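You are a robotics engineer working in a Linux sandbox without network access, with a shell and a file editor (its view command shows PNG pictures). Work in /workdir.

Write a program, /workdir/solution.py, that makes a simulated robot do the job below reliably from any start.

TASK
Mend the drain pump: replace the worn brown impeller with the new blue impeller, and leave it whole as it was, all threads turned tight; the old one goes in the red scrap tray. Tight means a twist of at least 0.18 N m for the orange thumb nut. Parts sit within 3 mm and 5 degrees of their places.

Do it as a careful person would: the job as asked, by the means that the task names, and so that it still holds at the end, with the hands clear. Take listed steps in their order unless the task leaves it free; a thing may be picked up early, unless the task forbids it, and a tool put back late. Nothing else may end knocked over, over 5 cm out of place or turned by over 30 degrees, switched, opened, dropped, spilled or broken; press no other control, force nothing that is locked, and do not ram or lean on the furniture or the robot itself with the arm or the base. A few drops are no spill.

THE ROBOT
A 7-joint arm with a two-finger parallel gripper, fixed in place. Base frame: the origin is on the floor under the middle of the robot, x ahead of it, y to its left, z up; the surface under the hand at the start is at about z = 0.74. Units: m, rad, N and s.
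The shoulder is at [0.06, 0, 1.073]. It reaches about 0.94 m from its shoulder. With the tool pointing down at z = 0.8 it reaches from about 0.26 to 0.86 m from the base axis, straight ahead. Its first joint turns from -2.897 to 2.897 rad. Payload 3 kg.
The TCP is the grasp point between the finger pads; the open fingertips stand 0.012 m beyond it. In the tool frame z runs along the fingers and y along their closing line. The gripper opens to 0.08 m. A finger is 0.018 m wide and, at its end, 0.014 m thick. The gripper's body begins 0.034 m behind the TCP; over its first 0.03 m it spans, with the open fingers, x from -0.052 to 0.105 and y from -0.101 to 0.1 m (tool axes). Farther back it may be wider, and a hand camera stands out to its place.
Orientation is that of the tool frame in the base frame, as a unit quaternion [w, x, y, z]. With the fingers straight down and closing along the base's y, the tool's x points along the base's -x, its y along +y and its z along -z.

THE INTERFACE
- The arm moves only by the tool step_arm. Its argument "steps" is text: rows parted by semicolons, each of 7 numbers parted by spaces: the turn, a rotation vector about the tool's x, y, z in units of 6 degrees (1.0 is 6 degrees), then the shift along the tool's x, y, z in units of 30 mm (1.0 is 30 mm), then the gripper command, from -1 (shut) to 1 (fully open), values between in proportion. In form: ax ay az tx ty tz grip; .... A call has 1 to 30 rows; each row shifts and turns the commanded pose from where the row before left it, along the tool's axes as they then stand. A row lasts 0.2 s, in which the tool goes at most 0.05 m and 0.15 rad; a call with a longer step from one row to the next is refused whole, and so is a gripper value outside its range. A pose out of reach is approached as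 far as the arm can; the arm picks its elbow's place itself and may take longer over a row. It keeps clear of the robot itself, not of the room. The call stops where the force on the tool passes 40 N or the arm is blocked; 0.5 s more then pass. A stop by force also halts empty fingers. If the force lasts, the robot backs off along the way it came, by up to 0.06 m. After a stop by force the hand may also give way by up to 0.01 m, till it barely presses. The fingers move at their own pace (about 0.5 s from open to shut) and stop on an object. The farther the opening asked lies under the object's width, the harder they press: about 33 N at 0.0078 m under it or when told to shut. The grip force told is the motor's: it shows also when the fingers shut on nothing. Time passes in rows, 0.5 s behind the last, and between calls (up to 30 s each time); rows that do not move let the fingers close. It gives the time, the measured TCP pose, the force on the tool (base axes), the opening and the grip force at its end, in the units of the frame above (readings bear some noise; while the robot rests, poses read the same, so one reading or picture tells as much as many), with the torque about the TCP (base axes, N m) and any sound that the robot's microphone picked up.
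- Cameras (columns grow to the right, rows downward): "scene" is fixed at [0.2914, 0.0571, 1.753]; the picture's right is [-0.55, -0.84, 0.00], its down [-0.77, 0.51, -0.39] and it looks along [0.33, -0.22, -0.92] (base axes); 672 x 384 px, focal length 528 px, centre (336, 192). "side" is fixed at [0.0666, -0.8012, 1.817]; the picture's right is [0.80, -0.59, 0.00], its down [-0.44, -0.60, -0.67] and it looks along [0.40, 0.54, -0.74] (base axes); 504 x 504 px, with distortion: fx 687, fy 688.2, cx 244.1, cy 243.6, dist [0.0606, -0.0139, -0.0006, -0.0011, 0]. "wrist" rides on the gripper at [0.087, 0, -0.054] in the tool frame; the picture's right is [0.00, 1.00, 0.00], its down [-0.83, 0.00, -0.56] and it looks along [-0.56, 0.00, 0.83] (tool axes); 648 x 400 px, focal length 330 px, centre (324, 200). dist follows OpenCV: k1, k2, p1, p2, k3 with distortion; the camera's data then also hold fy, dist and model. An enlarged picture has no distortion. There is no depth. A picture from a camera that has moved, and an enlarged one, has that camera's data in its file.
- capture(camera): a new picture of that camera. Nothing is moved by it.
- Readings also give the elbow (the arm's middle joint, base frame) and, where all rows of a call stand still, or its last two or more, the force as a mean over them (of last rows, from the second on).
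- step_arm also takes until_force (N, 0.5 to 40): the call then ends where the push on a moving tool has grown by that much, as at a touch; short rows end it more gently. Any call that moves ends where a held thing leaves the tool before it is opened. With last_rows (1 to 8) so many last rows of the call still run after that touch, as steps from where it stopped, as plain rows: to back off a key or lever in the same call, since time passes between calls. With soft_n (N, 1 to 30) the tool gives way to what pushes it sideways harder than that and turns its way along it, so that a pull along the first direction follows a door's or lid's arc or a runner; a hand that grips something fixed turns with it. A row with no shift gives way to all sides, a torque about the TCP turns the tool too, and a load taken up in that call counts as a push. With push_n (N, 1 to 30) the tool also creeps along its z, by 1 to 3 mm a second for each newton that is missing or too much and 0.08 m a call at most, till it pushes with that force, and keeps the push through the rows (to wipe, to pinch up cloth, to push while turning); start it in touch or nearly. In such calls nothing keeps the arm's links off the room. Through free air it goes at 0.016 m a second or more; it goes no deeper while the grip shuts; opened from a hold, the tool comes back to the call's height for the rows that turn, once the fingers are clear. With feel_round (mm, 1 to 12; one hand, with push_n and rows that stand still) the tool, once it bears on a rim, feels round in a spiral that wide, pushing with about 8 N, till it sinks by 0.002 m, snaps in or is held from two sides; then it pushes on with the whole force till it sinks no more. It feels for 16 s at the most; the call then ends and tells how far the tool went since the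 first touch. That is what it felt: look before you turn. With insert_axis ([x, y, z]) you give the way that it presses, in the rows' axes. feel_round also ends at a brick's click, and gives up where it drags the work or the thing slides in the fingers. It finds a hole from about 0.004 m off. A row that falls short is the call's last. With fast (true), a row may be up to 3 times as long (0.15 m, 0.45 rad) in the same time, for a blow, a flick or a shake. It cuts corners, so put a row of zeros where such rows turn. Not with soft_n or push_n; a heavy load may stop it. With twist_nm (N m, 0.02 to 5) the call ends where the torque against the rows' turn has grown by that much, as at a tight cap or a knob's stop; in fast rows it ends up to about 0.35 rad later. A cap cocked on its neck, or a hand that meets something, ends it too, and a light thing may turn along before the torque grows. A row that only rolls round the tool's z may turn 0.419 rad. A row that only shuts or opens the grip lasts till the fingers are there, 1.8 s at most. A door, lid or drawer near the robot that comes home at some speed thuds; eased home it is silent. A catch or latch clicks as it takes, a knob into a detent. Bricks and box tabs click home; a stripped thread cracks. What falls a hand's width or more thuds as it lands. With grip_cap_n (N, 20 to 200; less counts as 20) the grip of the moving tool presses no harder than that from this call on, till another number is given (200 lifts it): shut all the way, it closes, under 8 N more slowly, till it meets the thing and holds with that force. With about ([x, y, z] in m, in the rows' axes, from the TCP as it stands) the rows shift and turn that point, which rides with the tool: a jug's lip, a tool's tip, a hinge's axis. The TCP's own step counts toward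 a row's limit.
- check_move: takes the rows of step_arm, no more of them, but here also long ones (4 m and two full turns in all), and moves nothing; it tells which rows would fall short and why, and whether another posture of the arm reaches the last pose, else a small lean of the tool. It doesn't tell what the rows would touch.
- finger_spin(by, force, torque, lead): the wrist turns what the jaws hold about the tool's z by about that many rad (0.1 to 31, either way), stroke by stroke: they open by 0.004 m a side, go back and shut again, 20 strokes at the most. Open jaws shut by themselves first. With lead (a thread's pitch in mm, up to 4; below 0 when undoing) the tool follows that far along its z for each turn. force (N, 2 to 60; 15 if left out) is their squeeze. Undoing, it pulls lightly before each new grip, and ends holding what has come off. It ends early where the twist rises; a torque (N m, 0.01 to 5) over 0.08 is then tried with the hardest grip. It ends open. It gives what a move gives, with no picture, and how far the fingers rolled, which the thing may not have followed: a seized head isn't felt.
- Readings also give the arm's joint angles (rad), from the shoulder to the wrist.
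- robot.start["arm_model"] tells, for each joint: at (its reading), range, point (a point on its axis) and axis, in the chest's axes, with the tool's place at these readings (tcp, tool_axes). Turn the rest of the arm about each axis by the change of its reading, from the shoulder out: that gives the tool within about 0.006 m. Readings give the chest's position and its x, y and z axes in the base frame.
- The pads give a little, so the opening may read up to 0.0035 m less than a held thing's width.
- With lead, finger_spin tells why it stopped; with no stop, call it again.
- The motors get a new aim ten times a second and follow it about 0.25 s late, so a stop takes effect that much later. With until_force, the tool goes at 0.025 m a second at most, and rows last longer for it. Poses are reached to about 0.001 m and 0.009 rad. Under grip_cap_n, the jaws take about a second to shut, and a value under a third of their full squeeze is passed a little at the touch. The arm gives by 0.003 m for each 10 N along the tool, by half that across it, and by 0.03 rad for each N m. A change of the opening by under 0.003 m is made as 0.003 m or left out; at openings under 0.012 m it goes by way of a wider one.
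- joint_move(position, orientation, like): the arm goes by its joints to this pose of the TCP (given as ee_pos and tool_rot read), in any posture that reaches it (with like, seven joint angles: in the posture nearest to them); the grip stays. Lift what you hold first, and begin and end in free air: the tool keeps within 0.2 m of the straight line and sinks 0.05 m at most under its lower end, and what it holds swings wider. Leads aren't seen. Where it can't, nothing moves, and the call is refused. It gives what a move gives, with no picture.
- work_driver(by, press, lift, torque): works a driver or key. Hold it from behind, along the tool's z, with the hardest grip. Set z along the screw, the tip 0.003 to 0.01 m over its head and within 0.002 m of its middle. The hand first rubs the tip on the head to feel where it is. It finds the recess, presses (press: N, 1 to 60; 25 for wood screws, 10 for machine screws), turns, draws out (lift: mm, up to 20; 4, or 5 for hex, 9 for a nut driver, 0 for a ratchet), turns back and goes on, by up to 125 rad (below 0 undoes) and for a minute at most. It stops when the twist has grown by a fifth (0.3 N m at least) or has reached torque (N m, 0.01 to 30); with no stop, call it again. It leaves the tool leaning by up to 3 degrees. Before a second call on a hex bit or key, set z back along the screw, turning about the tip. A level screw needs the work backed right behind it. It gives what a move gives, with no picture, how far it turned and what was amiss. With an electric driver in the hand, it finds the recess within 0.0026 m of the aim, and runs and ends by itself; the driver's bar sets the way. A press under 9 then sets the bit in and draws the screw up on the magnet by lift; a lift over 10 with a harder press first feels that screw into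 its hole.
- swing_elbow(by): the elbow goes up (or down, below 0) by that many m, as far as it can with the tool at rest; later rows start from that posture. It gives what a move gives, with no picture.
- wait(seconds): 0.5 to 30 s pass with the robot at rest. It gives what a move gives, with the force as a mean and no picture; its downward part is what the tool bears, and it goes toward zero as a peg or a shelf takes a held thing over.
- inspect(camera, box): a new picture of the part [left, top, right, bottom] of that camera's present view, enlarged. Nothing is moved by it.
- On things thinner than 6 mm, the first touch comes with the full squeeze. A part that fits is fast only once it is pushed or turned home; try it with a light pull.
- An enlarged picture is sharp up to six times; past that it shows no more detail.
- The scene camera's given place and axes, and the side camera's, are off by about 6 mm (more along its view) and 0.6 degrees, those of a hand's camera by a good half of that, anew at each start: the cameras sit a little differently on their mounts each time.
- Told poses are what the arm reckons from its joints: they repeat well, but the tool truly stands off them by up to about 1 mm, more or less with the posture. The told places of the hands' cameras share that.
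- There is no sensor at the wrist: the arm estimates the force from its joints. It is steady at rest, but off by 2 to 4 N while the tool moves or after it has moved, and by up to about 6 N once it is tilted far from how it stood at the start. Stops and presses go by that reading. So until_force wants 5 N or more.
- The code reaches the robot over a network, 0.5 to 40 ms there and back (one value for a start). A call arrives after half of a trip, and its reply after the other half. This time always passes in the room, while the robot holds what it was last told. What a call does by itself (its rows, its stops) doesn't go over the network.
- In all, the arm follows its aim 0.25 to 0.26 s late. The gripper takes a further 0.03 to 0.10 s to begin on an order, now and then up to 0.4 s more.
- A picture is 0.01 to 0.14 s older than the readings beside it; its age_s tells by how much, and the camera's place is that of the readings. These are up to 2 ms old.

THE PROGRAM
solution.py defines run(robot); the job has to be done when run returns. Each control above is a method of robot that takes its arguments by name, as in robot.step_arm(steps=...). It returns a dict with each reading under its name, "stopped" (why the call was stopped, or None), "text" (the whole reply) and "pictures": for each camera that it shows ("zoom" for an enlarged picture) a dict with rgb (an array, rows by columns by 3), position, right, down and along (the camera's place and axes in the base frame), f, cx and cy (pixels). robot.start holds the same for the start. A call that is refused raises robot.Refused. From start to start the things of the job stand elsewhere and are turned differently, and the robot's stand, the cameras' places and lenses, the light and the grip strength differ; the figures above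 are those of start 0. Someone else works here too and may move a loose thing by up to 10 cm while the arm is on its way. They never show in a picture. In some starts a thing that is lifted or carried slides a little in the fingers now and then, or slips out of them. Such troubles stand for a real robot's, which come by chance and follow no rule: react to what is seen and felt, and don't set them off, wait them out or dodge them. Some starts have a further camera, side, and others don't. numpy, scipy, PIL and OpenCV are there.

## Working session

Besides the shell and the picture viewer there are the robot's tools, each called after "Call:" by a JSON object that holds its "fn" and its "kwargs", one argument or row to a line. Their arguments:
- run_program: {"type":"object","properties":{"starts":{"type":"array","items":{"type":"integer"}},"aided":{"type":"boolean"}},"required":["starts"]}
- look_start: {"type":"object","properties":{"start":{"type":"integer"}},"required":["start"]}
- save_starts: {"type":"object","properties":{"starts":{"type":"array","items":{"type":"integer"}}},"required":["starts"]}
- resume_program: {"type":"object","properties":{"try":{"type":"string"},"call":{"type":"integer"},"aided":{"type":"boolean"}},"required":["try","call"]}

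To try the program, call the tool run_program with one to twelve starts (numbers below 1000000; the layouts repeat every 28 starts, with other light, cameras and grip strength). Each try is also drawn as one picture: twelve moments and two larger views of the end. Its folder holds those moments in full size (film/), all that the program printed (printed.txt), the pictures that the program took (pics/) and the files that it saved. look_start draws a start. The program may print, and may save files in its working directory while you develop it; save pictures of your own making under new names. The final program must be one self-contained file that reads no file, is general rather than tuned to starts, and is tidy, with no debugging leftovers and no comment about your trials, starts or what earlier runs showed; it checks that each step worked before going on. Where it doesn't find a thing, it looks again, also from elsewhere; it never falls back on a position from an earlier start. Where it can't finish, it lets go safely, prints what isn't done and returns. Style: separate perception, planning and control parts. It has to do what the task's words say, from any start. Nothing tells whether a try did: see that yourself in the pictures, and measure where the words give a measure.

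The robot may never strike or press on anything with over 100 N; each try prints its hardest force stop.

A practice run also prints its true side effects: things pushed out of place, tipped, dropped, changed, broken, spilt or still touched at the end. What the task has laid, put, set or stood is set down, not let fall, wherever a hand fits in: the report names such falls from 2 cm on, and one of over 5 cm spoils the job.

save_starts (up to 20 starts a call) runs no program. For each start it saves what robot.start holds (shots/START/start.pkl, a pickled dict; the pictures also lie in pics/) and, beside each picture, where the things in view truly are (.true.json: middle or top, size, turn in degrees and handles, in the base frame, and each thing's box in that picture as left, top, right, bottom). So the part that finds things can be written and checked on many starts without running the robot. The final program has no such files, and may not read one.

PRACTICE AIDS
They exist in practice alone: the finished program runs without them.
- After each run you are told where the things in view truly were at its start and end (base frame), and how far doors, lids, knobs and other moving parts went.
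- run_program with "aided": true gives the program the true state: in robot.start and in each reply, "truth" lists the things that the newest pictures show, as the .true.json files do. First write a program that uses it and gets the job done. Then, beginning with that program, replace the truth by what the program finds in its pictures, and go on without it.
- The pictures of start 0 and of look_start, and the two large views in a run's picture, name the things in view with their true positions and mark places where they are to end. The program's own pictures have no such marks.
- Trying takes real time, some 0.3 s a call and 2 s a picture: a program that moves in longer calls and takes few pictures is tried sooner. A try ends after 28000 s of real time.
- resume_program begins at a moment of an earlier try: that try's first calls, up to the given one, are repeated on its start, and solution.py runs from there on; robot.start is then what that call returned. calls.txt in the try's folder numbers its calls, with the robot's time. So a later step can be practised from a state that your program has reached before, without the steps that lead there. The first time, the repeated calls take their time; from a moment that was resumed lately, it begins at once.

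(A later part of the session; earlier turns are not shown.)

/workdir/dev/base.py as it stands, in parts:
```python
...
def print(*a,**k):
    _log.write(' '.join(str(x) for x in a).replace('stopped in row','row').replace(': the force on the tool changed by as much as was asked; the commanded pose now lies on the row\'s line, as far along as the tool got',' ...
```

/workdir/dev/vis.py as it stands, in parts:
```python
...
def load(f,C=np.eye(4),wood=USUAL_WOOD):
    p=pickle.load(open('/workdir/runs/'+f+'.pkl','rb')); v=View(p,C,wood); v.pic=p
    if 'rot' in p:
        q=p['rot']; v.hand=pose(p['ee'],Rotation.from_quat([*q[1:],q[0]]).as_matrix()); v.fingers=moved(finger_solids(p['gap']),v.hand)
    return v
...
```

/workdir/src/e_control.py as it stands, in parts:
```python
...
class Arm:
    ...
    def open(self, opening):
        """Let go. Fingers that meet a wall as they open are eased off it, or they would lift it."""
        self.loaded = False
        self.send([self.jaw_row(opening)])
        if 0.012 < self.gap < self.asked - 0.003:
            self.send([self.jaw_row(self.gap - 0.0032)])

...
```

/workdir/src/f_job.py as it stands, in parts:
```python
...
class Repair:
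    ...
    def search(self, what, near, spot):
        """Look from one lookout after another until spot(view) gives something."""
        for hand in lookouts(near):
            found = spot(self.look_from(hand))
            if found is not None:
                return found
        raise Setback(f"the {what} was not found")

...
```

```bash
cd /workdir && sed -n '/c271 EXAMINE/,/c311 /p' runs/020_start4/log.txt | cut -c1-230 | head -60
```

```text
 481.4 c271 EXAMINE thumb nut True [335.0 62.1 744.6 y-8.0 t48.4] [([0.411, -0.329, 0.748], -127.0, 0), ([0.331, 0.057, 0.75], 83.0, 47), ([0.526, -0.222, 0.84], -41.0, 0)]
 481.4 c271 > reach_loose thumb nut
 481.4 c271    PLAN 0.041 ('at', array([0.3286, 0.0539, 0.7586]), 'lean 18 wrist -0.1 cost 165') 0.1s
 487.9 c272     arm swing_elbow {'by': 0.3} [0.3917, 0.0588, 1.0802] F [-0.9, 0.1, 0.1] Mz 0.27 gap 0.015 0.1 q7 -2.908 el -0.04 
 491.9 c273     arm 17  [0.3315, 0.0581, 1.0798] F [-0.8, 0.3, -0.6] Mz 0.33 gap 0.015 0.2 q7 -0.902 el 0.08 
 495.0 c274     arm 5  [0.3321, 0.0584, 0.9146] F [-1.4, 1.1, 0.3] Mz 0.25 gap 0.015 0.1 q7 -0.01 el -0.23 
 495.7 c275     arm 1  [0.3321, 0.0575, 0.9151] F [-0.8, 1.1, -0.1] Mz 0.15 gap 0.015 0.1 q7 -0.016 el -0.23 
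 495.7 c276    look 276 f1091
 495.7 c276     track 3 [334.9 62.0 744.6 y-9.4 t48.4] e0.96 c0.98 0.1s
 495.7 c276    PLAN 0.041 ('at', array([0.3283, 0.054 , 0.7586]), 'lean 18 wrist -0.1 cost 165') 0.2s
 496.9 c277     arm 2  [0.3318, 0.0576, 0.9562] F [-0.5, 0.4, -1.0] Mz 0.0 gap 0.015 0.1 q7 -0.047 el -0.23 
 498.4 c278     arm swing_elbow {'by': 0.3} [0.3322, 0.0575, 0.9561] F [-0.5, 0.4, -0.4] Mz 0.21 gap 0.015 0.0 q7 -0.4 el -0.10 
 499.4 c279     arm 3  [0.3305, 0.0561, 0.9555] F [-0.6, 0.6, 0.6] Mz 0.31 gap 0.015 0.1 q7 -0.024 el -0.26  out of reach, approached as far as the arm can: row 2 (row 2: the arm would meet the robot's body; short by 0.001 m and 0
 500.2 c280     arm 2  [0.3306, 0.056, 0.9556] F [-0.4, 0.3, 0.5] Mz 0.32 gap 0.015 0.1 q7 -0.024 el -0.26  out of reach, approached as far as the arm can: row 1 (row 1: the arm would meet the robot's body; short by 0.002 m and 0.
 500.9 c281     arm 2  [0.3305, 0.056, 0.9556] F [-0.6, 0.2, 0.6] Mz 0.31 gap 0.015 0.1 q7 -0.024 el -0.26  out of reach, approached as far as the arm can: row 1 (row 1: the arm would meet the robot's body; short by 0.002 m and 0.
 501.6 c282     arm 2  [0.3305, 0.056, 0.9556] F [-0.7, 0.1, 0.5] Mz 0.31 gap 0.015 0.1 q7 -0.024 el -0.26  out of reach, approached as far as the arm can: row 1 (row 1: the arm would meet the robot's body; short by 0.002 m and 0.
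 502.4 c283     arm 2  [0.3305, 0.056, 0.9556] F [-0.6, 0.3, 0.4] Mz 0.31 gap 0.015 0.1 q7 -0.024 el -0.26  out of reach, approached as far as the arm can: row 1 (row 1: the arm would meet the robot's body; short by 0.002 m and 0.
 502.4 c283 !! SETBACK in reach_loose the hand does not get to its place [([0.411, -0.329, 0.748], -127.0, 0), ([0.331, 0.057, 0.75], 83.0, 47), ([0.526, -0.222, 0.84], -41.0, 0)]
 502.4 c283 > back_off 
 503.1 c284     arm 1  [0.3305, 0.056, 0.9556] F [-0.5, 0.4, 0.4] Mz 0.31 gap 0.015 0.2 q7 -0.024 el -0.26 
 503.1 c284 > park thumb nut
 503.1 c284 > reach_loose thumb nut
 503.1 c284    PLAN 0.041 ('at', array([0.3303, 0.055 , 0.7589]), 'lean 7 wrist -0.2 cost 189') 0.2s
 504.2 c285     arm swing_elbow {'by': 0.3} [0.3306, 0.056, 0.9556] F [-0.7, 0.2, 0.3] Mz 0.31 gap 0.015 0.1 q7 -0.024 el -0.26 
 505.1 c286     arm 2  [0.3313, 0.0582, 0.9559] F [-0.2, 0.3, 0.7] Mz 0.2 gap 0.015 0.0 q7 0.143 el -0.25 
 505.8 c287     arm 1  [0.3316, 0.0575, 0.928] F [-1.8, 1.3, 0.6] Mz 0.1 gap 0.015 0.0 q7 0.166 el -0.25 
 506.6 c288     arm 1  [0.3314, 0.0579, 0.9273] F [-1.4, 0.9, 0.0] Mz 0.18 gap 0.015 0.1 q7 0.166 el -0.25 
 506.6 c289    look 289 f1148
 506.6 c289     track 3 [335.2 62.5 744.6 y-8.7 t48.4] e0.97 c0.98 0.1s
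 506.6 c289    PLAN 0.041 ('at', array([0.3307, 0.0554, 0.7589]), 'lean 7 wrist -0.2 cost 189') 0.2s
 508.1 c290     arm swing_elbow {'by': 0.3} [0.3314, 0.0579, 0.9273] F [0.0, 0.1, -0.4] Mz 0.26 gap 0.015 0.1 q7 -0.054 el -0.16 
 508.9 c291     arm 1  [0.3313, 0.0554, 0.925] F [0.0, 0.3, -0.2] Mz 0.15 gap 0.015 0.0 q7 -0.164 el -0.17 
 509.6 c292     arm 1  [0.3311, 0.0558, 0.9252] F [0.5, 0.7, 0.1] Mz 0.18 gap 0.015 0.1 q7 -0.155 el -0.17 
 510.5 c293     arm 1  [0.3298, 0.0559, 0.9253] F [0.5, 0.6, 0.2] Mz 0.2 gap 0.041 0.1 q7 -0.162 el -0.17 
 512.5 c294     arm 5  [0.3316, 0.0553, 0.7871] F [-0.8, 0.1, 1.1] Mz 0.28 gap 0.041 0.0 q7 -0.387 el -0.07 
 513.2 c295     arm 1  [0.3306, 0.0547, 0.7872] F [-0.8, 0.2, 0.4] Mz 0.15 gap 0.041 0.1 q7 -0.374 el -0.06 
 515.4 c296     arm 8 {'until_force': 8} [0.3307, 0.0556, 0.7588] F [-1.3, 0.4, 0.4] Mz 0.37 gap 0.041 0.1 q7 -0.01 el -0.09 
 515.4 c297    look 297 f330
 515.4 c297     track 3 [334.1 61.8 744.6 y-9.0 t48.4] e0.92 c0.96 0.1s
 515.4 c297     track 3 [334.7 62.5 743.9 y-9.4 t48.4] e0.94 c0.99 0.0s
 516.8 c298     arm 3  [0.3306, 0.0558, 0.7583] F [-1.1, 1.0, 0.1] Mz 0.15 gap 0.041 0.1 q7 0.017 el -0.10 
 517.9 c299     arm 3  [0.3305, 0.0557, 0.7581] F [-1.9, 0.7, 0.8] Mz 0.11 gap 0.041 0.1 q7 0.073 el -0.10 
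 519.0 c300     arm 3  [0.3297, 0.0555, 0.758] F [-0.8, 0.6, 0.8] Mz 0.12 gap 0.041 0.1 q7 0.141 el -0.11 
 520.1 c301     arm 3  [0.3294, 0.0555, 0.7579] F [0.3, 0.5, 0.9] Mz 0.24 gap 0.041 0.0 q7 0.166 el -0.11 
 520.1 c301 > lift thumb nut
 521.1 c302     arm 1 {'grip_cap_n': 200} [0.3294, 0.0555, 0.7579] F [0.2, 0.5, 1.1] Mz 0.25 gap 0.0245 31.3 q7 0.166 el -0.11 
 522.6 c303     arm 5 {'until_force': 7} [0.3299, 0.0553, 0.7655] F [0.4, 1.0, 0.0] Mz 0.06 gap 0.0245 31.3 q7 0.178 el -0.13 
 524.4 c304     arm 1  [0.3292, 0.0558, 0.7861] F [-0.5, 0.9, -0.9] Mz 0.09 gap 0.0245 31.1 q7 -0.384 el -0.07 
 526.8 c305     arm 5  [0.3291, 0.0561, 0.915] F [-0.8, 1.0, 0.8] Mz 0.07 gap 0.0245 31.1 q7 -1.283 el 0.20 
 526.8 c305 > set_down thumb nut
 526.8 c306    look 306 f330
 526.8 c306    LOAD thumb nut True [4.72 0.04 1.06] tilt [42.6  0.6] 
 526.8 c306    PLAN 0.033 ('at', array([0.4942, 0.0077, 0.7598]), 'lean 46 wrist 2.2 cost 76') 0.2s
 528.8 c307     arm 3  [0.3293, 0.0557, 0.9455] F [0.2, 0.4, 0.6] Mz 0.12 gap 0.0245 30.8 q7 -1.018 el 0.11  out of reach, approached as far as the arm can: row 2 (row 2: the arm would meet the robot's body; short by 0.01 m and 0.
 529.5 c308     arm 1  [0.3294, 0.0559, 0.9465] F [0.3, 0.8, 0.1] Mz 0.01 gap 0.0245 31.0 q7 -1.018 el 0.11  out of reach, approached as far as the arm can: row 1 (row 1: the arm would meet the robot's body; short by 0.028 m and 0
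 530.2 c309     arm 1  [0.3293, 0.0559, 0.9465] F [0.0, 0.7, 0.4] Mz 0.01 gap 0.0245 31.2 q7 -1.018 el 0.11  out of reach, approached as far as the arm can: row 1 (row 1: the arm would meet the robot's body; short by 0.029 m and 0
 531.0 c310     arm 1  [0.3293, 0.0559, 0.9465] F [0.1, 0.8, 0.2] Mz 0.01 gap 0.0245 30.7 q7 -1.018 el 0.11  out of reach, approached as far as the arm can: row 1 (row 1: the arm would meet the robot's body; short by 0.029 m and 0
 531.7 c311     arm 1  [0.3293, 0.0559, 0.9465] F [0.1, 0.7, 0.2] Mz 0.02 gap 0.0245 31.0 q7 -1.018 el 0.11  out of reach, approached as far as the arm can: row 1 (row 1: the arm would meet the robot's body; short by 0.029 m and 0
```

```bash
cd /workdir && sed -n '1,/CAL/p' runs/020_start16/log.txt | grep "arm\|>" | cut -c1-250 | tail -48; python3 - <<'EOF'
import pickle
d=pickle.load(open('/workdir/shots/0/start.pkl','rb'))
print(d.keys()); print(d['arm_model'])
EOF
```

```text
  12.6 c7     arm 6  [-0.0748, 0.3891, 1.0794] F [0.2, -0.9, 0.0] Mz -0.15 gap 0.0801 0.0 q7 0.251 el 0.30  out of reach, approached as far as the arm can: row 1 (row 1: the arm would meet the robot's body; short by 0.018 m and 0.14 rad)
  16.4 c10     arm swing_elbow {'by': 0.3} [-0.0747, 0.3891, 1.0794] F [0.2, -0.9, -0.1] Mz -0.15 gap 0.0801 0.1 q7 0.251 el 0.30 
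  18.4 c11     arm 4  [0.0069, 0.4895, 1.0789] F [0.9, -1.3, -0.9] Mz -0.08 gap 0.0801 0.1 q7 0.389 el 0.28  out of reach, approached as far as the arm can: row 4 (row 4: the arm would meet the robot's body; short by 0.027 m and 0.087 rad)
  19.1 c12     arm 1  [0.0075, 0.4903, 1.079] F [0.1, -1.4, -0.8] Mz -0.07 gap 0.0801 0.0 q7 0.386 el 0.29  out of reach, approached as far as the arm can: row 1 (row 1: the arm would meet the robot's body; short by 0.026 m and 0.087 rad)
  19.8 c13     arm 1  [0.0084, 0.491, 1.0787] F [-0.2, -1.2, -0.6] Mz -0.05 gap 0.0801 0.1 q7 0.394 el 0.29  out of reach, approached as far as the arm can: row 1 (row 1: the arm would meet the robot's body; short by 0.025 m and 0.087 rad)
  20.5 c14     arm 1  [0.0084, 0.4909, 1.0787] F [-0.2, -1.2, -0.7] Mz -0.04 gap 0.0801 0.1 q7 0.394 el 0.29  out of reach, approached as far as the arm can: row 1 (row 1: the arm would meet the robot's body; short by 0.025 m and 0.087 rad)
  21.2 c15     arm 1  [0.0083, 0.4909, 1.0787] F [-0.2, -1.1, -0.6] Mz -0.04 gap 0.0801 0.2 q7 0.394 el 0.29  out of reach, approached as far as the arm can: row 1 (row 1: the arm would meet the robot's body; short by 0.025 m and 0.087 rad)
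  22.0 c17     arm swing_elbow {'by': 0.3} [0.0083, 0.4909, 1.0787] F [-0.1, -1.1, -0.6] Mz -0.04 gap 0.0801 0.0 q7 0.394 el 0.29 
  24.3 c18     arm 9  [-0.045, 0.5051, 1.0789] F [0.7, -1.2, -1.0] Mz -0.1 gap 0.0801 0.0 q7 -0.679 el 0.28 
  25.6 c19     arm 4  [-0.0453, 0.5052, 0.9253] F [0.7, -0.8, -0.7] Mz -0.05 gap 0.0801 0.1 q7 -0.693 el 0.29 
  26.3 c20     arm 1  [-0.0456, 0.5052, 0.9254] F [0.2, -0.4, -1.1] Mz -0.09 gap 0.0801 0.1 q7 -0.693 el 0.29 
  27.3 c22     arm swing_elbow {'by': 0.3} [-0.0455, 0.5049, 0.9253] F [0.7, 0.9, -1.7] Mz -0.05 gap 0.0801 0.0 q7 -0.675 el 0.29 
  28.9 c23     arm 4  [0.0243, 0.509, 0.9246] F [-0.3, 0.2, -1.7] Mz -0.14 gap 0.0801 0.0 q7 -0.843 el 0.30  out of reach, approached as far as the arm can: row 3 (row 3: the arm would meet the robot's body; short by 0.035 m and 0.0 rad)
  29.6 c24     arm 2  [0.024, 0.509, 0.9245] F [-0.3, 0.2, -1.7] Mz -0.14 gap 0.0801 0.0 q7 -0.841 el 0.30  out of reach, approached as far as the arm can: row 1 (row 1: the arm would meet the robot's body; short by 0.035 m and 0.0 rad)
  30.3 c25     arm 2  [0.024, 0.509, 0.9246] F [-0.3, 0.2, -1.7] Mz -0.15 gap 0.0801 0.0 q7 -0.841 el 0.30  out of reach, approached as far as the arm can: row 1 (row 1: the arm would meet the robot's body; short by 0.035 m and 0.0 rad)
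  31.0 c26     arm 2  [0.024, 0.509, 0.9246] F [-0.3, 0.2, -1.7] Mz -0.14 gap 0.0801 0.1 q7 -0.841 el 0.30  out of reach, approached as far as the arm can: row 1 (row 1: the arm would meet the robot's body; short by 0.035 m and 0.0 rad)
  31.7 c27     arm 2  [0.024, 0.509, 0.9246] F [-0.3, 0.2, -1.7] Mz -0.14 gap 0.0801 0.1 q7 -0.841 el 0.30  out of reach, approached as far as the arm can: row 1 (row 1: the arm would meet the robot's body; short by 0.035 m and 0.0 rad)
  32.9 c29     arm 3  [0.0244, 0.5097, 0.9647] F [0.8, -0.1, -1.1] Mz -0.12 gap 0.0801 0.0 q7 -0.848 el 0.29  out of reach, approached as far as the arm can: row 3 (row 3: the arm would meet the robot's body; short by 0.02 m and 0.0 rad)
  33.6 c30     arm 1  [0.0248, 0.5096, 0.9674] F [0.6, -1.1, -1.4] Mz -0.19 gap 0.0801 0.0 q7 -0.848 el 0.29  out of reach, approached as far as the arm can: row 1 (row 1: the arm would meet the robot's body; short by 0.018 m and 0.0 rad)
  34.3 c31     arm 1  [0.0247, 0.5096, 0.9674] F [0.7, -1.1, -1.5] Mz -0.19 gap 0.0801 0.2 q7 -0.848 el 0.29  out of reach, approached as far as the arm can: row 1 (row 1: the arm would meet the robot's body; short by 0.018 m and 0.0 rad)
  35.0 c32     arm 1  [0.0248, 0.5096, 0.9674] F [0.6, -1.1, -1.4] Mz -0.2 gap 0.0801 0.1 q7 -0.848 el 0.29  out of reach, approached as far as the arm can: row 1 (row 1: the arm would meet the robot's body; short by 0.018 m and 0.0 rad)
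  35.7 c33     arm 1  [0.0248, 0.5095, 0.9674] F [0.6, -1.1, -1.4] Mz -0.19 gap 0.0801 0.0 q7 -0.848 el 0.29  out of reach, approached as far as the arm can: row 1 (row 1: the arm would meet the robot's body; short by 0.018 m and 0.0 rad)
  36.5 c35     arm swing_elbow {'by': 0.3} [0.0248, 0.5095, 0.9674] F [0.7, -1.0, -1.5] Mz -0.19 gap 0.0801 0.0 q7 -0.848 el 0.29 
  37.2 c36     arm 18  [0.0248, 0.5096, 0.9674] F [0.6, -1.1, -1.6] Mz -0.16 gap 0.0801 0.1 q7 -0.871 el 0.29  out of reach, approached as far as the arm can: row 1 (row 1: the arm would meet the robot's body; short by 0.0 m and 0.105 rad)
  37.9 c37     arm 18  [0.0248, 0.5096, 0.9674] F [0.6, -1.1, -1.6] Mz -0.17 gap 0.0801 0.1 q7 -0.871 el 0.29  out of reach, approached as far as the arm can: row 1 (row 1: the arm would meet the robot's body; short by 0.0 m and 0.14 rad)
  38.6 c38     arm 18  [0.0248, 0.5096, 0.9674] F [0.6, -1.1, -1.6] Mz -0.17 gap 0.0801 0.0 q7 -0.871 el 0.29  out of reach, approached as far as the arm can: row 1 (row 1: the arm would meet the robot's body; short by 0.0 m and 0.14 rad)
  39.3 c39     arm 18  [0.0248, 0.5096, 0.9674] F [0.5, -1.1, -1.6] Mz -0.17 gap 0.0801 0.0 q7 -0.871 el 0.29  out of reach, approached as far as the arm can: row 1 (row 1: the arm would meet the robot's body; short by 0.0 m and 0.14 rad)
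  40.1 c40     arm 18  [0.0248, 0.5096, 0.9674] F [0.6, -1.1, -1.5] Mz -0.17 gap 0.0801 0.1 q7 -0.871 el 0.29  out of reach, approached as far as the arm can: row 1 (row 1: the arm would meet the robot's body; short by 0.0 m and 0.14 rad)
  42.6 c42     arm 4  [0.0248, 0.5096, 0.9674] F [0.6, -1.2, -1.5] Mz -0.16 gap 0.0801 0.0 q7 -0.871 el 0.29  out of reach, approached as far as the arm can: row 1 (row 1: the arm would meet the robot's body; short by 0.028 m and 0.0 rad)
  43.3 c43     arm 4  [0.0248, 0.5096, 0.9674] F [0.6, -1.2, -1.6] Mz -0.16 gap 0.0801 0.1 q7 -0.871 el 0.29  out of reach, approached as far as the arm can: row 1 (row 1: the arm would meet the robot's body; short by 0.028 m and 0.0 rad)
  44.0 c44     arm 4  [0.0248, 0.5096, 0.9674] F [0.6, -1.1, -1.5] Mz -0.17 gap 0.0801 0.1 q7 -0.871 el 0.29  out of reach, approached as far as the arm can: row 1 (row 1: the arm would meet the robot's body; short by 0.028 m and 0.0 rad)
  44.8 c45     arm 4  [0.0248, 0.5096, 0.9674] F [0.6, -1.1, -1.5] Mz -0.16 gap 0.0801 0.1 q7 -0.871 el 0.29  out of reach, approached as far as the arm can: row 1 (row 1: the arm would meet the robot's body; short by 0.028 m and 0.0 rad)
  45.5 c46     arm 4  [0.0248, 0.5096, 0.9674] F [0.6, -1.1, -1.6] Mz -0.15 gap 0.0801 0.0 q7 -0.871 el 0.29  out of reach, approached as far as the arm can: row 1 (row 1: the arm would meet the robot's body; short by 0.028 m and 0.0 rad)
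  46.6 c49     arm 4  [0.0248, 0.5096, 0.9674] F [0.6, -1.1, -1.6] Mz -0.17 gap 0.0801 0.2 q7 -0.871 el 0.29  out of reach, approached as far as the arm can: row 1 (row 1: the arm would meet the robot's body; short by 0.028 m and 0.0 rad)
  47.3 c50     arm 4  [0.0248, 0.5096, 0.9674] F [0.6, -1.1, -1.5] Mz -0.17 gap 0.0801 0.1 q7 -0.871 el 0.29  out of reach, approached as far as the arm can: row 1 (row 1: the arm would meet the robot's body; short by 0.028 m and 0.0 rad)
  48.0 c51     arm 4  [0.0248, 0.5096, 0.9674] F [0.6, -1.1, -1.5] Mz -0.17 gap 0.0801 0.1 q7 -0.871 el 0.29  out of reach, approached as far as the arm can: row 1 (row 1: the arm would meet the robot's body; short by 0.028 m and 0.0 rad)
  48.7 c52     arm 4  [0.0248, 0.5096, 0.9674] F [0.5, -1.1, -1.6] Mz -0.17 gap 0.0801 0.0 q7 -0.871 el 0.29  out of reach, approached as far as the arm can: row 1 (row 1: the arm would meet the robot's body; short by 0.028 m and 0.0 rad)
  49.4 c53     arm 4  [0.0248, 0.5096, 0.9674] F [0.5, -1.1, -1.6] Mz -0.16 gap 0.0801 0.1 q7 -0.871 el 0.29  out of reach, approached as far as the arm can: row 1 (row 1: the arm would meet the robot's body; short by 0.028 m and 0.0 rad)
  50.2 c55     arm 4  [0.0248, 0.5096, 0.9674] F [0.6, -1.1, -1.6] Mz -0.18 gap 0.0801 0.1 q7 -0.871 el 0.29  out of reach, approached as far as the arm can: row 1 (row 1: the arm would meet the robot's body; short by 0.028 m and 0.0 rad)
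  50.9 c56     arm 4  [0.0248, 0.5096, 0.9674] F [0.5, -1.1, -1.6] Mz -0.17 gap 0.0801 0.2 q7 -0.871 el 0.29  out of reach, approached as far as the arm can: row 1 (row 1: the arm would meet the robot's body; short by 0.028 m and 0.0 rad)
  51.6 c57     arm 4  [0.0248, 0.5096, 0.9674] F [0.6, -1.0, -1.5] Mz -0.16 gap 0.0801 0.1 q7 -0.871 el 0.29  out of reach, approached as far as the arm can: row 1 (row 1: the arm would meet the robot's body; short by 0.028 m and 0.0 rad)
  52.3 c58     arm 4  [0.0248, 0.5096, 0.9674] F [0.6, -1.1, -1.5] Mz -0.17 gap 0.0801 0.2 q7 -0.871 el 0.29  out of reach, approached as far as the arm can: row 1 (row 1: the arm would meet the robot's body; short by 0.028 m and 0.0 rad)
  53.0 c59     arm 4  [0.0248, 0.5096, 0.9674] F [0.7, -1.0, -1.6] Mz -0.17 gap 0.0801 0.1 q7 -0.871 el 0.29  out of reach, approached as far as the arm can: row 1 (row 1: the arm would meet the robot's body; short by 0.028 m and 0.0 rad)
  53.8 c61     arm 4  [0.0248, 0.5096, 0.9674] F [0.6, -1.0, -1.6] Mz -0.17 gap 0.0801 0.1 q7 -0.871 el 0.29  out of reach, approached as far as the arm can: row 1 (row 1: the arm would meet the robot's body; short by 0.028 m and 0.0 rad)
  54.5 c62     arm 4  [0.0248, 0.5096, 0.9674] F [0.6, -1.1, -1.6] Mz -0.17 gap 0.0801 0.1 q7 -0.871 el 0.29  out of reach, approached as far as the arm can: row 1 (row 1: the arm would meet the robot's body; short by 0.028 m and 0.0 rad)
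  55.2 c63     arm 4  [0.0248, 0.5096, 0.9674] F [0.6, -1.1, -1.6] Mz -0.17 gap 0.0801 0.1 q7 -0.871 el 0.29  out of reach, approached as far as the arm can: row 1 (row 1: the arm would meet the robot's body; short by 0.028 m and 0.0 rad)
  55.9 c64     arm 4  [0.0248, 0.5096, 0.9674] F [0.5, -1.1, -1.5] Mz -0.17 gap 0.0801 0.1 q7 -0.871 el 0.29  out of reach, approached as far as the arm can: row 1 (row 1: the arm would meet the robot's body; short by 0.028 m and 0.0 rad)
  56.6 c65     arm 4  [0.0248, 0.5096, 0.9674] F [0.5, -1.1, -1.6] Mz -0.18 gap 0.0801 0.1 q7 -0.871 el 0.29  out of reach, approached as far as the arm can: row 1 (row 1: the arm would meet the robot's body; short by 0.028 m and 0.0 rad)
dict_keys(['stopped', 'text', 't', 'ee_pos', 'tool_rot', 'ft_force', 'moment', 'finger_gap', 'grip_force', 'joint angles', 'elbow', 'chest position', 'chest axes', 'pictures', 'arm_model'])
{'at': [-0.26023, -0.6997, -0.0651, 2.66704, -0.04677, 1.17059, -0.29287], 'range': [[-2.86234, 2.86234], [-1.72788, 1.72788], [-2.86234, 2.86234], [0.10472, 3.03687], [-2.86234, 2.86234], [-0.57596, 3.12414], [-3.64774, 2.07694]], 'point': [[0.06, 0.0, 0.0], [0.06, 0.0, 0.0], [-0.1367, 0.0524, 0.2417], [-0.0772, 0.031, 0.2948], [0.2913, -0.0839, 0.2223], [0.2913, -0.0839, 0.2223], [0.3759, -0.1095, 0.1155]], 'axis': [[0.0, 0.0, 1.0], [0.2574, 0.9663, 0.0], [-0.6224, 0.1657, 0.765], [0.3049, 0.9515, 0.0419], [0.883, -0.2659, -0.3867], [0.2879, 0.9577, -0.0012], [0.0027, -0.002, -1.0]], 'slides': [False, False, False, False, False, False, False], 'tcp': [0.3762, -0.1097, 0.0155], 'tool_axes': [[-1.0, -0.0009, -0.0027], [-0.0009, 1.0, -0.002], [0.0027, -0.002, -1.0]]}
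```

View /workdir/runs/020_start16/film.png

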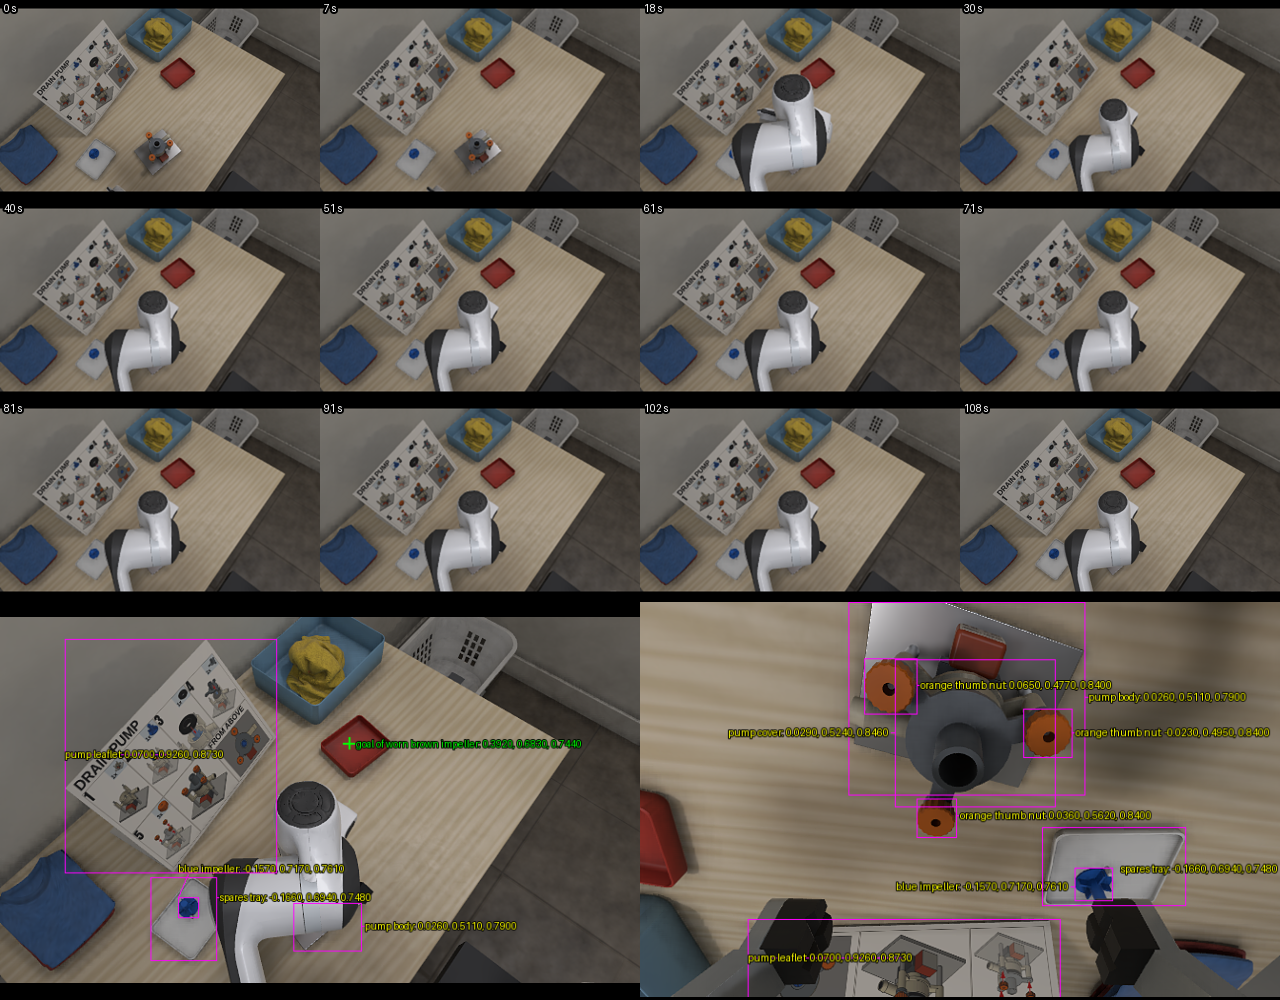

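```bash
cd /workdir && head -14 runs/020_start16/log.txt | cut -c1-270; echo; for f in runs/0{17,20}_start*/log.txt; do echo "$f $(grep -c 'robot.s body' $f) $(grep -c 'out of reach' $f) maxel $(grep -o ' el -\?[0-9.]*' $f | awk '{v=$2<0?-$2:$2; if(v>m)m=v} END{print m}')"; done; grep -h -o "row [0-9]*: [a-z' ]*" runs/0{17,20}_start*/log.txt | sed 's/row [0-9]*: //' | sort | uniq -c
```

```text
   0.0 c0 > survey 
   0.0 c1 KEYS ['stopped', 'text', 'taken', 'truth', 'pictures']
   0.0 c1     spot_pump 38 [25.7 489.3 740.0 y-11.0 t0.0] e0.89 c0.52 5.4s
   0.0 c1 > find_pump 
   6.5 c2     arm swing_elbow {'by': 0.3} [-0.1831, 0.3675, 1.0796] F [-0.3, -0.2, -0.6] Mz -0.06 gap 0.0801 0.0 q7 1.752 el 0.15 
   9.8 c3     arm 12  [-0.076, 0.3891, 1.0793] F [-0.3, -0.4, -0.9] Mz -0.07 gap 0.0801 0.0 q7 0.253 el 0.30  out of reach, approached as far as the arm can: row 7 (row 7: the arm would meet the robot's body; short by 0.018 m and 0.14 rad)
  10.5 c4     arm 6  [-0.0747, 0.3891, 1.0794] F [0.3, -0.8, 0.0] Mz -0.15 gap 0.0801 0.0 q7 0.251 el 0.30  out of reach, approached as far as the arm can: row 1 (row 1: the arm would meet the robot's body; short by 0.017 m and 0.122 rad)
  11.2 c5     arm 6  [-0.0747, 0.3891, 1.0794] F [0.2, -0.9, 0.0] Mz -0.15 gap 0.0801 0.1 q7 0.251 el 0.30  out of reach, approached as far as the arm can: row 1 (row 1: the arm would meet the robot's body; short by 0.018 m and 0.14 rad)
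  11.9 c6     arm 6  [-0.0748, 0.3891, 1.0794] F [0.2, -0.8, -0.1] Mz -0.15 gap 0.0801 0.0 q7 0.251 el 0.30  out of reach, approached as far as the arm can: row 1 (row 1: the arm would meet the robot's body; short by 0.018 m and 0.14 rad)
  12.6 c7     arm 6  [-0.0748, 0.3891, 1.0794] F [0.2, -0.9, 0.0] Mz -0.15 gap 0.0801 0.0 q7 0.251 el 0.30  out of reach, approached as far as the arm can: row 1 (row 1: the arm would meet the robot's body; short by 0.018 m and 0.14 rad)
  12.6 c8    look 8 f330
  12.6 c8     spot_pump 38 [24.7 509.6 740.0 y-11.4 t0.0] e0.85 c0.83 2.9s
  12.6 c9    look 9 f330
  16.4 c10     arm swing_elbow {'by': 0.3} [-0.0747, 0.3891, 1.0794] F [0.2, -0.9, -0.1] Mz -0.15 gap 0.0801 0.1 q7 0.251 el 0.30 

runs/017_start0/log.txt 0 0 maxel 0.11
runs/017_start1/log.txt 0 0 maxel 0.14
runs/017_start13/log.txt 5 5 maxel 0.15
runs/017_start14/log.txt 0 0 maxel 0.1
runs/017_start18/log.txt 0 0 maxel 0.12
runs/017_start2/log.txt 0 0 maxel 0.14
runs/017_start21/log.txt 0 0 maxel 0.14
runs/017_start23/log.txt 0 0 maxel 0.11
runs/017_start25/log.txt 0 0 maxel 0.1
runs/017_start6/log.txt 0 0 maxel 0.09
runs/017_start8/log.txt 0 0 maxel 0.1
runs/017_start9/log.txt 0 0 maxel 0.19
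runs/020_start10/log.txt 0 0 maxel 0.14
runs/020_start11/log.txt 0 0 maxel 0.23
runs/020_start12/log.txt 207 1078 maxel 0.24
runs/020_start15/log.txt 0 0 maxel 0.12
runs/020_start16/log.txt 95 95 maxel 0.30
runs/020_start17/log.txt 0 0 maxel 0.12
runs/020_start20/log.txt 0 0 maxel 0.21
runs/020_start22/log.txt 0 0 maxel 0.19
runs/020_start4/log.txt 70 70 maxel 0.26
runs/020_start5/log.txt 0 0 maxel 0.07
runs/020_start7/log.txt 0 0 maxel 0.15
runs/020_start8/log.txt 117 117 maxel 0.31
     26 it sank and bears again
    872 joint 
      1 the arm was blocked 
    493 the arm would meet the robot's body
    139 the force on the tool changed by as much as was ask
     83 the force on the tool changed by as much as was aske
     11 the held thing left the tool
     81 the torque grew by the amount asked
```

```bash
cd /workdir && python3 - <<'EOF'
import pickle,glob,numpy as np
for s in range(28):
    try: d=pickle.load(open(f'/workdir/shots/{s}/start.pkl','rb'))
    except: continue
    e=np.array(d['elbow'])-[.06,0,1.073]; p=np.array(d['ee_pos'])-[.06,0,1.073]; h=np.arctan2(p[1],p[0])
    print(s,np.round(d['ee_pos'],2),np.round(d['tool_rot'],2),np.round(d['joint angles'],2),'head %.2f'%h,'aside %.2f'%(np.cos(h)*e[1]-np.sin(h)*e[0]), 'ez %.2f'%e[2], np.round(d['chest position'],3))
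EOF
```

```text
0 [ 0.38 -0.11  1.09] [ 0. -0.  1. -0.] [-0.26 -0.7  -0.06  2.67 -0.05  1.17 -0.29] head -0.33 aside -0.02 ez 0.30 [0.    0.    1.073]
1 [0.39 0.18 1.01] [0. 0. 1. 0.] [ 0.47 -0.46  0.04  2.71  0.02  0.89  0.49] head 0.50 aside 0.01 ez 0.32 [ 0.    -0.     1.073]
2 [ 0.38 -0.04  1.09] [0. 0. 1. 0.] [ 0.05 -0.76 -0.16  2.7  -0.12  1.19 -0.02] head -0.13 aside -0.04 ez 0.29 [0.    0.    1.073]
3 [0.22 0.46 1.07] [0. 0. 1. 0.] [ 1.23 -0.17  0.01  2.28  0.    1.03  1.24] head 1.24 aside 0.00 ez 0.32 [ 0.    -0.     1.073]
4 [0.42 0.06 1.03] [0. 0. 1. 0.] [ 0.13 -0.52  0.03  2.71  0.02  0.96  0.14] head 0.15 aside 0.00 ez 0.32 [ 0.    -0.     1.073]
5 [ 0.48 -0.06  1.09] [0. 0. 1. 0.] [-0.13 -0.39 -0.02  2.44 -0.01  1.09 -0.14] head -0.15 aside -0.00 ez 0.32 [0.    0.    1.073]
6 [ 0.4  -0.15  1.01] [0. 0. 1. 0.] [-0.19 -0.48 -0.22  2.72 -0.13  0.9  -0.3 ] head -0.41 aside -0.03 ez 0.32 [0.    0.    1.073]
7 [-0.    0.39  1.06] [0. 0. 1. 0.] [ 1.04 -0.58  0.65  2.57  0.39  1.09  1.42] head 1.74 aside 0.12 ez 0.30 [-0.    -0.     1.073]
8 [0.26 0.38 1.05] [0. 0. 1. 0.] [ 1.09 -0.31  0.    2.48  0.    0.98  1.09] head 1.09 aside 0.00 ez 0.33 [ 0.    -0.     1.073]
9 [-0.01  0.49  1.11] [0. 0. 1. 0.] [ 0.8  -0.31  0.85  2.19  0.25  1.16  1.52] head 1.72 aside 0.07 ez 0.32 [ 0.    -0.     1.073]
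10 [-0.03  0.48  1.1 ] [-0.  0.  1. -0.] [ 0.67 -0.36  1.    2.19  0.33  1.18  1.5 ] head 1.76 aside 0.09 ez 0.31 [-0.    -0.     1.073]
11 [0.4  0.1  1.06] [0. 0. 1. 0.] [ 0.29 -0.61 -0.01  2.67 -0.01  1.07  0.28] head 0.27 aside -0.00 ez 0.31 [ 0.    -0.     1.073]
12 [0.46 0.27 1.02] [0. 0. 1. 0.] [ 0.59 -0.14  0.    2.37  0.    0.91  0.59] head 0.59 aside -0.00 ez 0.32 [ 0.    -0.     1.073]
13 [0.41 0.26 1.1 ] [0. 0. 1. 0.] [ 0.64 -0.36  0.01  2.38  0.    1.12  0.64] head 0.65 aside 0.00 ez 0.32 [0.    0.    1.073]
14 [0.32 0.44 1.08] [0. 0. 1. 0.] [ 1.01 -0.11  0.03  2.17  0.    1.09  1.04] head 1.05 aside 0.00 ez 0.32 [-0.    -0.     1.073]
15 [ 0.43 -0.03  1.04] [0. 0. 1. 0.] [-0.07 -0.5  -0.02  2.66 -0.01  0.98 -0.08] head -0.09 aside -0.00 ez 0.32 [-0.    -0.     1.073]
16 [-0.18  0.37  1.08] [0. 0. 1. 0.] [ 0.92 -0.74  1.06  2.35  0.66  1.28  1.62] head 2.16 aside 0.20 ez 0.26 [0.    0.    1.073]
17 [0.43 0.22 1.09] [0. 0. 1. 0.] [ 0.52 -0.36  0.02  2.4   0.    1.1   0.53] head 0.54 aside 0.00 ez 0.32 [-0.    -0.     1.073]
18 [0.39 0.16 1.05] [0. 0. 1. 0.] [ 0.43 -0.54  0.03  2.66  0.02  1.03  0.44] head 0.46 aside 0.01 ez 0.31 [0.    0.    1.073]
19 [ 0.49 -0.04  1.08] [0. 0. 1. 0.] [-0.07 -0.35 -0.02  2.42 -0.01  1.08 -0.08] head -0.09 aside -0.00 ez 0.33 [-0.    -0.     1.073]
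20 [ 0.33 -0.39  1.05] [0. 0. 1. 0.] [-0.93 -0.2  -0.04  2.35 -0.01  0.99 -0.96] head -0.97 aside -0.00 ez 0.33 [0.    0.    1.073]
21 [ 0.3  -0.31  1.  ] [0. 0. 1. 0.] [-0.9  -0.39 -0.01  2.66 -0.    0.87 -0.9 ] head -0.91 aside -0.00 ez 0.32 [ 0.    -0.     1.073]
22 [0.38 0.1  1.1 ] [ 0. -0.  1. -0.] [ 0.45 -0.71 -0.11  2.65 -0.08  1.2   0.39] head 0.32 aside -0.03 ez 0.29 [0.    0.    1.073]
23 [0.51 0.1  1.01] [-0. -0.  1. -0.] [ 0.21 -0.18  0.01  2.43  0.    0.9   0.21] head 0.21 aside 0.00 ez 0.33 [-0.    -0.     1.073]
24 [0.38 0.3  1.1 ] [0. 0. 1. 0.] [ 0.74 -0.35  0.    2.36  0.    1.13  0.75] head 0.75 aside 0.00 ez 0.32 [-0.     0.     1.073]
25 [0.51 0.22 1.01] [0. 0. 1. 0.] [ 0.44 -0.06  0.    2.3   0.    0.9   0.45] head 0.45 aside -0.00 ez 0.32 [ 0.    -0.     1.073]
26 [0.48 0.06 1.  ] [0. 0. 1. 0.] [ 0.15 -0.27  0.    2.56  0.    0.86  0.15] head 0.15 aside -0.00 ez 0.33 [ 0.    -0.     1.073]
27 [-0.05  0.48  1.09] [0. 0. 1. 0.] [ 0.76 -0.31  0.96  2.2   0.28  1.13  1.58] head 1.80 aside 0.08 ez 0.31 [ 0.    -0.     1.073]
```

```bash
cd /workdir && python3 - <<'EOF'
import glob,re
for f in sorted(glob.glob('runs/01[4-7]_start*/log.txt')+glob.glob('runs/020_start*/log.txt')):
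    L=open(f).read().split('\n')
    for i,l in enumerate(L):
        if 'SETBACK' in l and ('slipped' in l or 'slid' in l or 'not where it was' in l or 'not between' in l):
            if any('INJECT drop' in x for x in L[max(0,i-6):i]): continue
            j=i
            while '> lift' not in L[j] and j>0: j-=1
            name=L[j].split('> lift ')[-1]
            arms=[x for x in L[max(j,i-12):i] if ' arm ' in x][-2:]
            pos=[re.search(r'\[([-0-9., ]+)\] F',a).group(1) for a in arms]
            dt=float(l.split()[0])-float(L[j].split()[0])
            print(f.split('/')[1],'|',name if 'slip' in l or 'slid' in l else '','| dt %.0f'%dt,pos if 'slip' in l else '',l.split('SETBACK in ')[1][:130])
EOF
```

```text
014_start0 |    0.0 c0 RINGSQ 0.046 | dt 707  insert the seal ring had slid in the fingers [([0.685, 0.04, 0.747], -77.0, 0)]
014_start1 |    0.0 c0 RINGSQ 0.046 | dt 767 ['0.3514, 0.6066, 0.845', '0.3516, 0.6064, 0.9088'] back_off the load slipped out of the fingers [([0.349, 0.609, 0.823], 1.0, 14)]
014_start13 |  | dt 672  reach_loose the seal ring is not between the fingers [([0.007, 0.519, 0.747], 26.0, 0)]
014_start13 |  | dt 676  reach_loose the seal ring is not where it was [([0.007, 0.519, 0.747], 26.0, 0)]
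014_start13 |    0.0 c0 RINGSQ 0.046 | dt 739  insert the seal ring had slid in the fingers [([0.05, 0.483, 0.747], 38.0, 0)]
014_start13 |    0.0 c0 RINGSQ 0.046 | dt 752 ['0.0503, 0.4818, 0.9147', '0.0589, 0.4861, 0.9153'] insert the load slipped out of the fingers [([0.052, 0.482, 0.766], 37.0, 0)]
014_start13 |    0.0 c0 RINGSQ 0.046 | dt 786 ['0.2812, 0.5905, 0.8406', '0.2812, 0.5904, 0.9153'] park the load slipped out of the fingers [([0.28, 0.583, 0.84], 0.0, 3)]
014_start14 |    0.0 c0 RINGSQ 0.046 | dt 769 ['0.0981, 0.7476, 0.8449', '0.098, 0.7478, 0.9142'] back_off the load slipped out of the fingers [([0.097, 0.749, 0.822], -7.0, 14)]
014_start14 |    0.0 c0 RINGSQ 0.046 | dt 784 ['0.0982, 0.7464, 0.8525', '0.0982, 0.7443, 0.8707'] draw_off the load slipped out of the fingers [([0.098, 0.75, 0.823], -8.0, 12)]
014_start14 |    0.0 c0 RINGSQ 0.046 | dt 802 ['0.0983, 0.7467, 0.8519', '0.0985, 0.7465, 0.8705'] draw_off the load slipped out of the fingers [([0.097, 0.75, 0.823], -8.0, 12)]
014_start18 |    0.0 c0 RINGSQ 0.05 | dt 745  insert the seal ring had slid in the fingers [([0.424, -0.017, 0.747], -90.0, 0)]
014_start23 |    0.0 c0 RINGSQ 0.046 | dt 780  insert the seal ring had slid in the fingers [([0.455, 0.085, 0.747], -88.0, 0)]
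014_start25 |    0.0 c0 RINGSQ 0.05 | dt 532 ['0.6568, -0.0075, 0.9153', '0.6302, -0.1572, 0.9151'] set_down the load slipped out of the fingers [([0.647, -0.127, 0.764], -65.0, 6)]
014_start3 |    0.0 c0 RINGSQ 0.042 | dt 523 ['0.2261, 0.6353, 0.8845', '0.226, 0.635, 0.9148'] park the load slipped out of the fingers [([0.063, 0.473, 0.748], -27.0, 0), ([0.238, 0.444, 0.748], -15.0, 0), ([0.226, 0.635, 0.
014_start3 |    0.0 c0 RINGSQ 0.042 | dt 705 ['0.1802, 0.613, 0.9753', '0.3347, 0.67, 0.976'] find_tray the load slipped out of the fingers [([0.311, 0.655, 0.758], -9.0, 2)]
014_start3 |  | dt 794  reach_loose the seal ring is not between the fingers [([0.05, 0.73, 0.747], 53.0, 0)]
014_start3 |  | dt 798  reach_loose the seal ring is not where it was [([0.05, 0.73, 0.747], 53.0, 0)]
014_start6 |    0.0 c0 RINGSQ 0.05 | dt 650  insert the new impeller had slid in the fingers [([0.69, -0.244, 0.757], 99.0, 0)]
014_start6 |  | dt 699  reach_loose the seal ring is not where it was [([0.675, -0.147, 0.903], -101.0, 1)]
014_start6 |    0.0 c0 RINGSQ 0.05 | dt 744 ['0.5106, -0.224, 0.8441', '0.5096, -0.2243, 0.8974'] back_off the load slipped out of the fingers [([0.51, -0.222, 0.849], -93.0, 0)]
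014_start6 |    0.0 c0 RINGSQ 0.05 | dt 977 ['0.4649, -0.3984, 0.7734', '0.4662, -0.3988, 0.9098'] insert the load slipped out of the fingers [([0.561, -0.22, 0.839], -149.0, 0), ([0.464, -0.397, 0.748], 23.0, 0), ([0.335, -0.268
014_start6 |  | dt 995  reach_loose the thumb nut is not between the fingers [([0.561, -0.22, 0.839], -149.0, 0), ([0.371, -0.383, 0.748], 24.0, 0), ([0.3
014_start6 |  | dt 999  reach_loose the thumb nut is not where it was [([0.561, -0.22, 0.839], -149.0, 0), ([0.371, -0.383, 0.748], 24.0, 0), ([0.335, -0.
014_start8 |  | dt 670  reach_loose the seal ring is not where it was [([-0.016, 0.595, 0.747], 23.0, 0)]
014_start8 |    0.0 c0 RINGSQ 0.042 | dt 800 ['0.2267, 0.7052, 0.8445', '0.2265, 0.7045, 0.9135'] back_off the load slipped out of the fingers [([0.227, 0.703, 0.819], 18.0, 0)]
016_start19 |  | dt 34  reach_loose the seal ring is not between the fingers [([0.504, 0.003, 0.747], 32.0, 0)]
016_start3 | seal ring | dt 6 ['-0.0065, 0.5408, 0.897', '-0.0065, 0.5408, 0.8971'] hold_straight the load slipped out of the fingers [([-0.009, 0.541, 0.747], 39.0, 0)]
017_start1 | new impeller | dt 8  insert the new impeller has slid in the fingers [([0.348, 0.602, 0.901], -11.0, 0)]
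017_start1 |  | dt 28  reach_loose the new impeller is not between the fingers [([0.24, 0.697, 0.757], 49.0, 0)]
017_start13 | seal ring | dt 5 ['0.2814, 0.5878, 0.8596', '0.2814, 0.5879, 0.8598'] lift the load slipped out of the fingers [([0.281, 0.587, 0.819], -13.0, 0)]
017_start13 | new impeller | dt 7 ['0.2118, 0.476, 0.9154', '0.2119, 0.4761, 0.9154'] insert the load slipped out of the fingers [([0.185, 0.434, 0.757], -161.0, 0)]
017_start14 | thumb nut | dt 6 ['0.0941, 0.5661, 0.859', '0.0941, 0.5661, 0.859'] hold_straight the load slipped out of the fingers [([0.093, 0.568, 0.748], 54.0, 0), ([0.022, 0.584, 0.748], -79.0, 0), ([0.164, 0
017_start2 | seal ring | dt 5 ['0.6173, 0.0163, 0.8597', '0.6172, 0.0163, 0.8596'] lift the load slipped out of the fingers [([0.616, 0.017, 0.819], -108.0, 0)]
017_start21 | new impeller | dt 9  insert the new impeller has slid in the fingers [([0.615, -0.181, 0.901], 7.0, 1)]
017_start6 | seal ring | dt 5 ['0.5102, -0.2244, 0.8603', '0.5102, -0.2244, 0.8604'] lift the load slipped out of the fingers [([0.509, -0.223, 0.819], -87.0, 0)]
017_start8 | seal ring | dt 5 ['0.2281, 0.7045, 0.8603', '0.2281, 0.7045, 0.8603'] lift the load slipped out of the fingers [([0.229, 0.705, 0.819], 41.0, 0)]
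020_start7 |  | dt 30  reach_loose the cover is not between the fingers [([0.293, 0.391, 0.759], -20.0, 0)]
```

```bash
cd /workdir && sed -n '/c705 !! INJECT aim/,$p' runs/020_start20/log.txt | grep -v "  arm \|look\|track" | cut -c1-200 | sed -n '14,60p'
```

```text
1207.9 c769    PLAN 0.041 ('at', array([0.4686, 0.0682, 0.7595]), 'lean 18 wrist 1.4 cost 366') 0.1s
1213.9 c772    PLAN 0.041 ('at', array([0.4686, 0.0684, 0.7595]), 'lean 18 wrist 1.4 cost 366') 0.1s
1223.5 c781 > lift thumb nut
1228.7 c786    LOAD thumb nut True [6.75 0.03 4.93] tilt [54.5 -0.2] 
1228.7 c786 > park thumb nut
1228.7 c786 > set_down thumb nut
1228.7 c787    LOAD thumb nut True [6.75 0.01 4.86] tilt [54.5 -0.1] 
1228.7 c787    PLAN 0.033 ('at', array([ 0.4485, -0.2826,  0.7575]), 'lean 46 wrist -1.4 cost 180') 0.1s
1236.6 c791    LOAD thumb nut True [ 3.67 -0.01  8.04] tilt [46.9 -0.1] 
1236.6 c791 !! SETBACK in set_down the place for the thumb nut is taken [([0.561, -0.086, 0.84], 56.0, 0), ([0.472, -0.07, 0.84], -78.0, 0), ([0.446, -0.277, 0.966], 135.0, 27)]
1236.6 c791 > back_off thumb nut
1236.6 c791 > screw_on thumb nut
1236.6 c791 > insert thumb nut
1236.6 c791 > hold_straight thumb nut
1236.6 c792    LOAD thumb nut True [2.25 0.02 9.25] tilt [47.  -0.1] 
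1236.6 c792 > park thumb nut
1236.6 c792 > set_down thumb nut
1236.6 c793    LOAD thumb nut True [ 1.36  0.05 10.12] tilt [47.2 -0. ] 
1236.6 c793    PLAN 0.033 ('at', array([0.4635, 0.0776, 0.7638]), 'lean 52 wrist 1.1 cost 25') 0.1s
1243.8 c796    LOAD thumb nut True [-3.22 -0.06 13.58] tilt [47.4 -0.2] 
1243.8 c796 !! SETBACK in set_down the place for the thumb nut is taken [([0.561, -0.086, 0.84], 56.0, 0), ([0.472, -0.07, 0.84], -78.0, 0), ([0.467, 0.072, 0.965], -35.0, 25)]
1243.8 c796 > back_off thumb nut
1243.8 c796 > screw_on thumb nut
1243.8 c796 > insert thumb nut
1243.8 c796 > hold_straight thumb nut
1243.8 c797    LOAD thumb nut True [-2.22 -0.34 12.78] tilt [47.5 -0.6] 
1243.8 c797 > park thumb nut
1243.8 c797 > set_down thumb nut
1243.8 c798    LOAD thumb nut True [-1.39 -0.3  12.12] tilt [47.7 -0.5] 
1243.8 c798    PLAN 0.033 ('at', array([ 0.551 , -0.2832,  0.7666]), 'lean 54 wrist -0.4 cost 19') 0.1s
1249.8 c801    LOAD thumb nut True [-0.94 -0.21 11.71] tilt [47.9 -0.4] 
1249.8 c801 !! SETBACK in set_down the place for the thumb nut is taken [([0.561, -0.086, 0.84], 56.0, 0), ([0.472, -0.07, 0.84], -78.0, 0), ([0.545, -0.282, 0.965], -166.0, 22)]
1249.8 c801 > back_off thumb nut
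1249.8 c801 > screw_on thumb nut
1249.8 c801 > insert thumb nut
1249.8 c801 > hold_straight thumb nut
1249.8 c802    LOAD thumb nut True [-0.49 -0.23 11.37] tilt [48.3 -0.4] 
1249.8 c802 > park thumb nut
1249.8 c802 > set_down thumb nut
1249.8 c803    LOAD thumb nut True [-0.22 -0.26 11.23] tilt [48.8 -0.5] 
1249.8 c803    PLAN 0.033 ('at', array([ 0.3762, -0.2232,  0.7659]), 'lean 52 wrist -1.2 cost 46') 0.1s
1253.4 c806    LOAD thumb nut True [-0.38  0.22 11.31] tilt [49.3  0.1] 
1253.4 c806 !! SETBACK in set_down the place for the thumb nut is taken [([0.561, -0.086, 0.84], 56.0, 0), ([0.472, -0.07, 0.84], -78.0, 0), ([0.374, -0.218, 0.966], 145.0, 25)]
1253.4 c806 > back_off thumb nut
1253.4 c806 > screw_on thumb nut
1253.4 c806 > insert thumb nut
1253.4 c806 > hold_straight thumb nut
```

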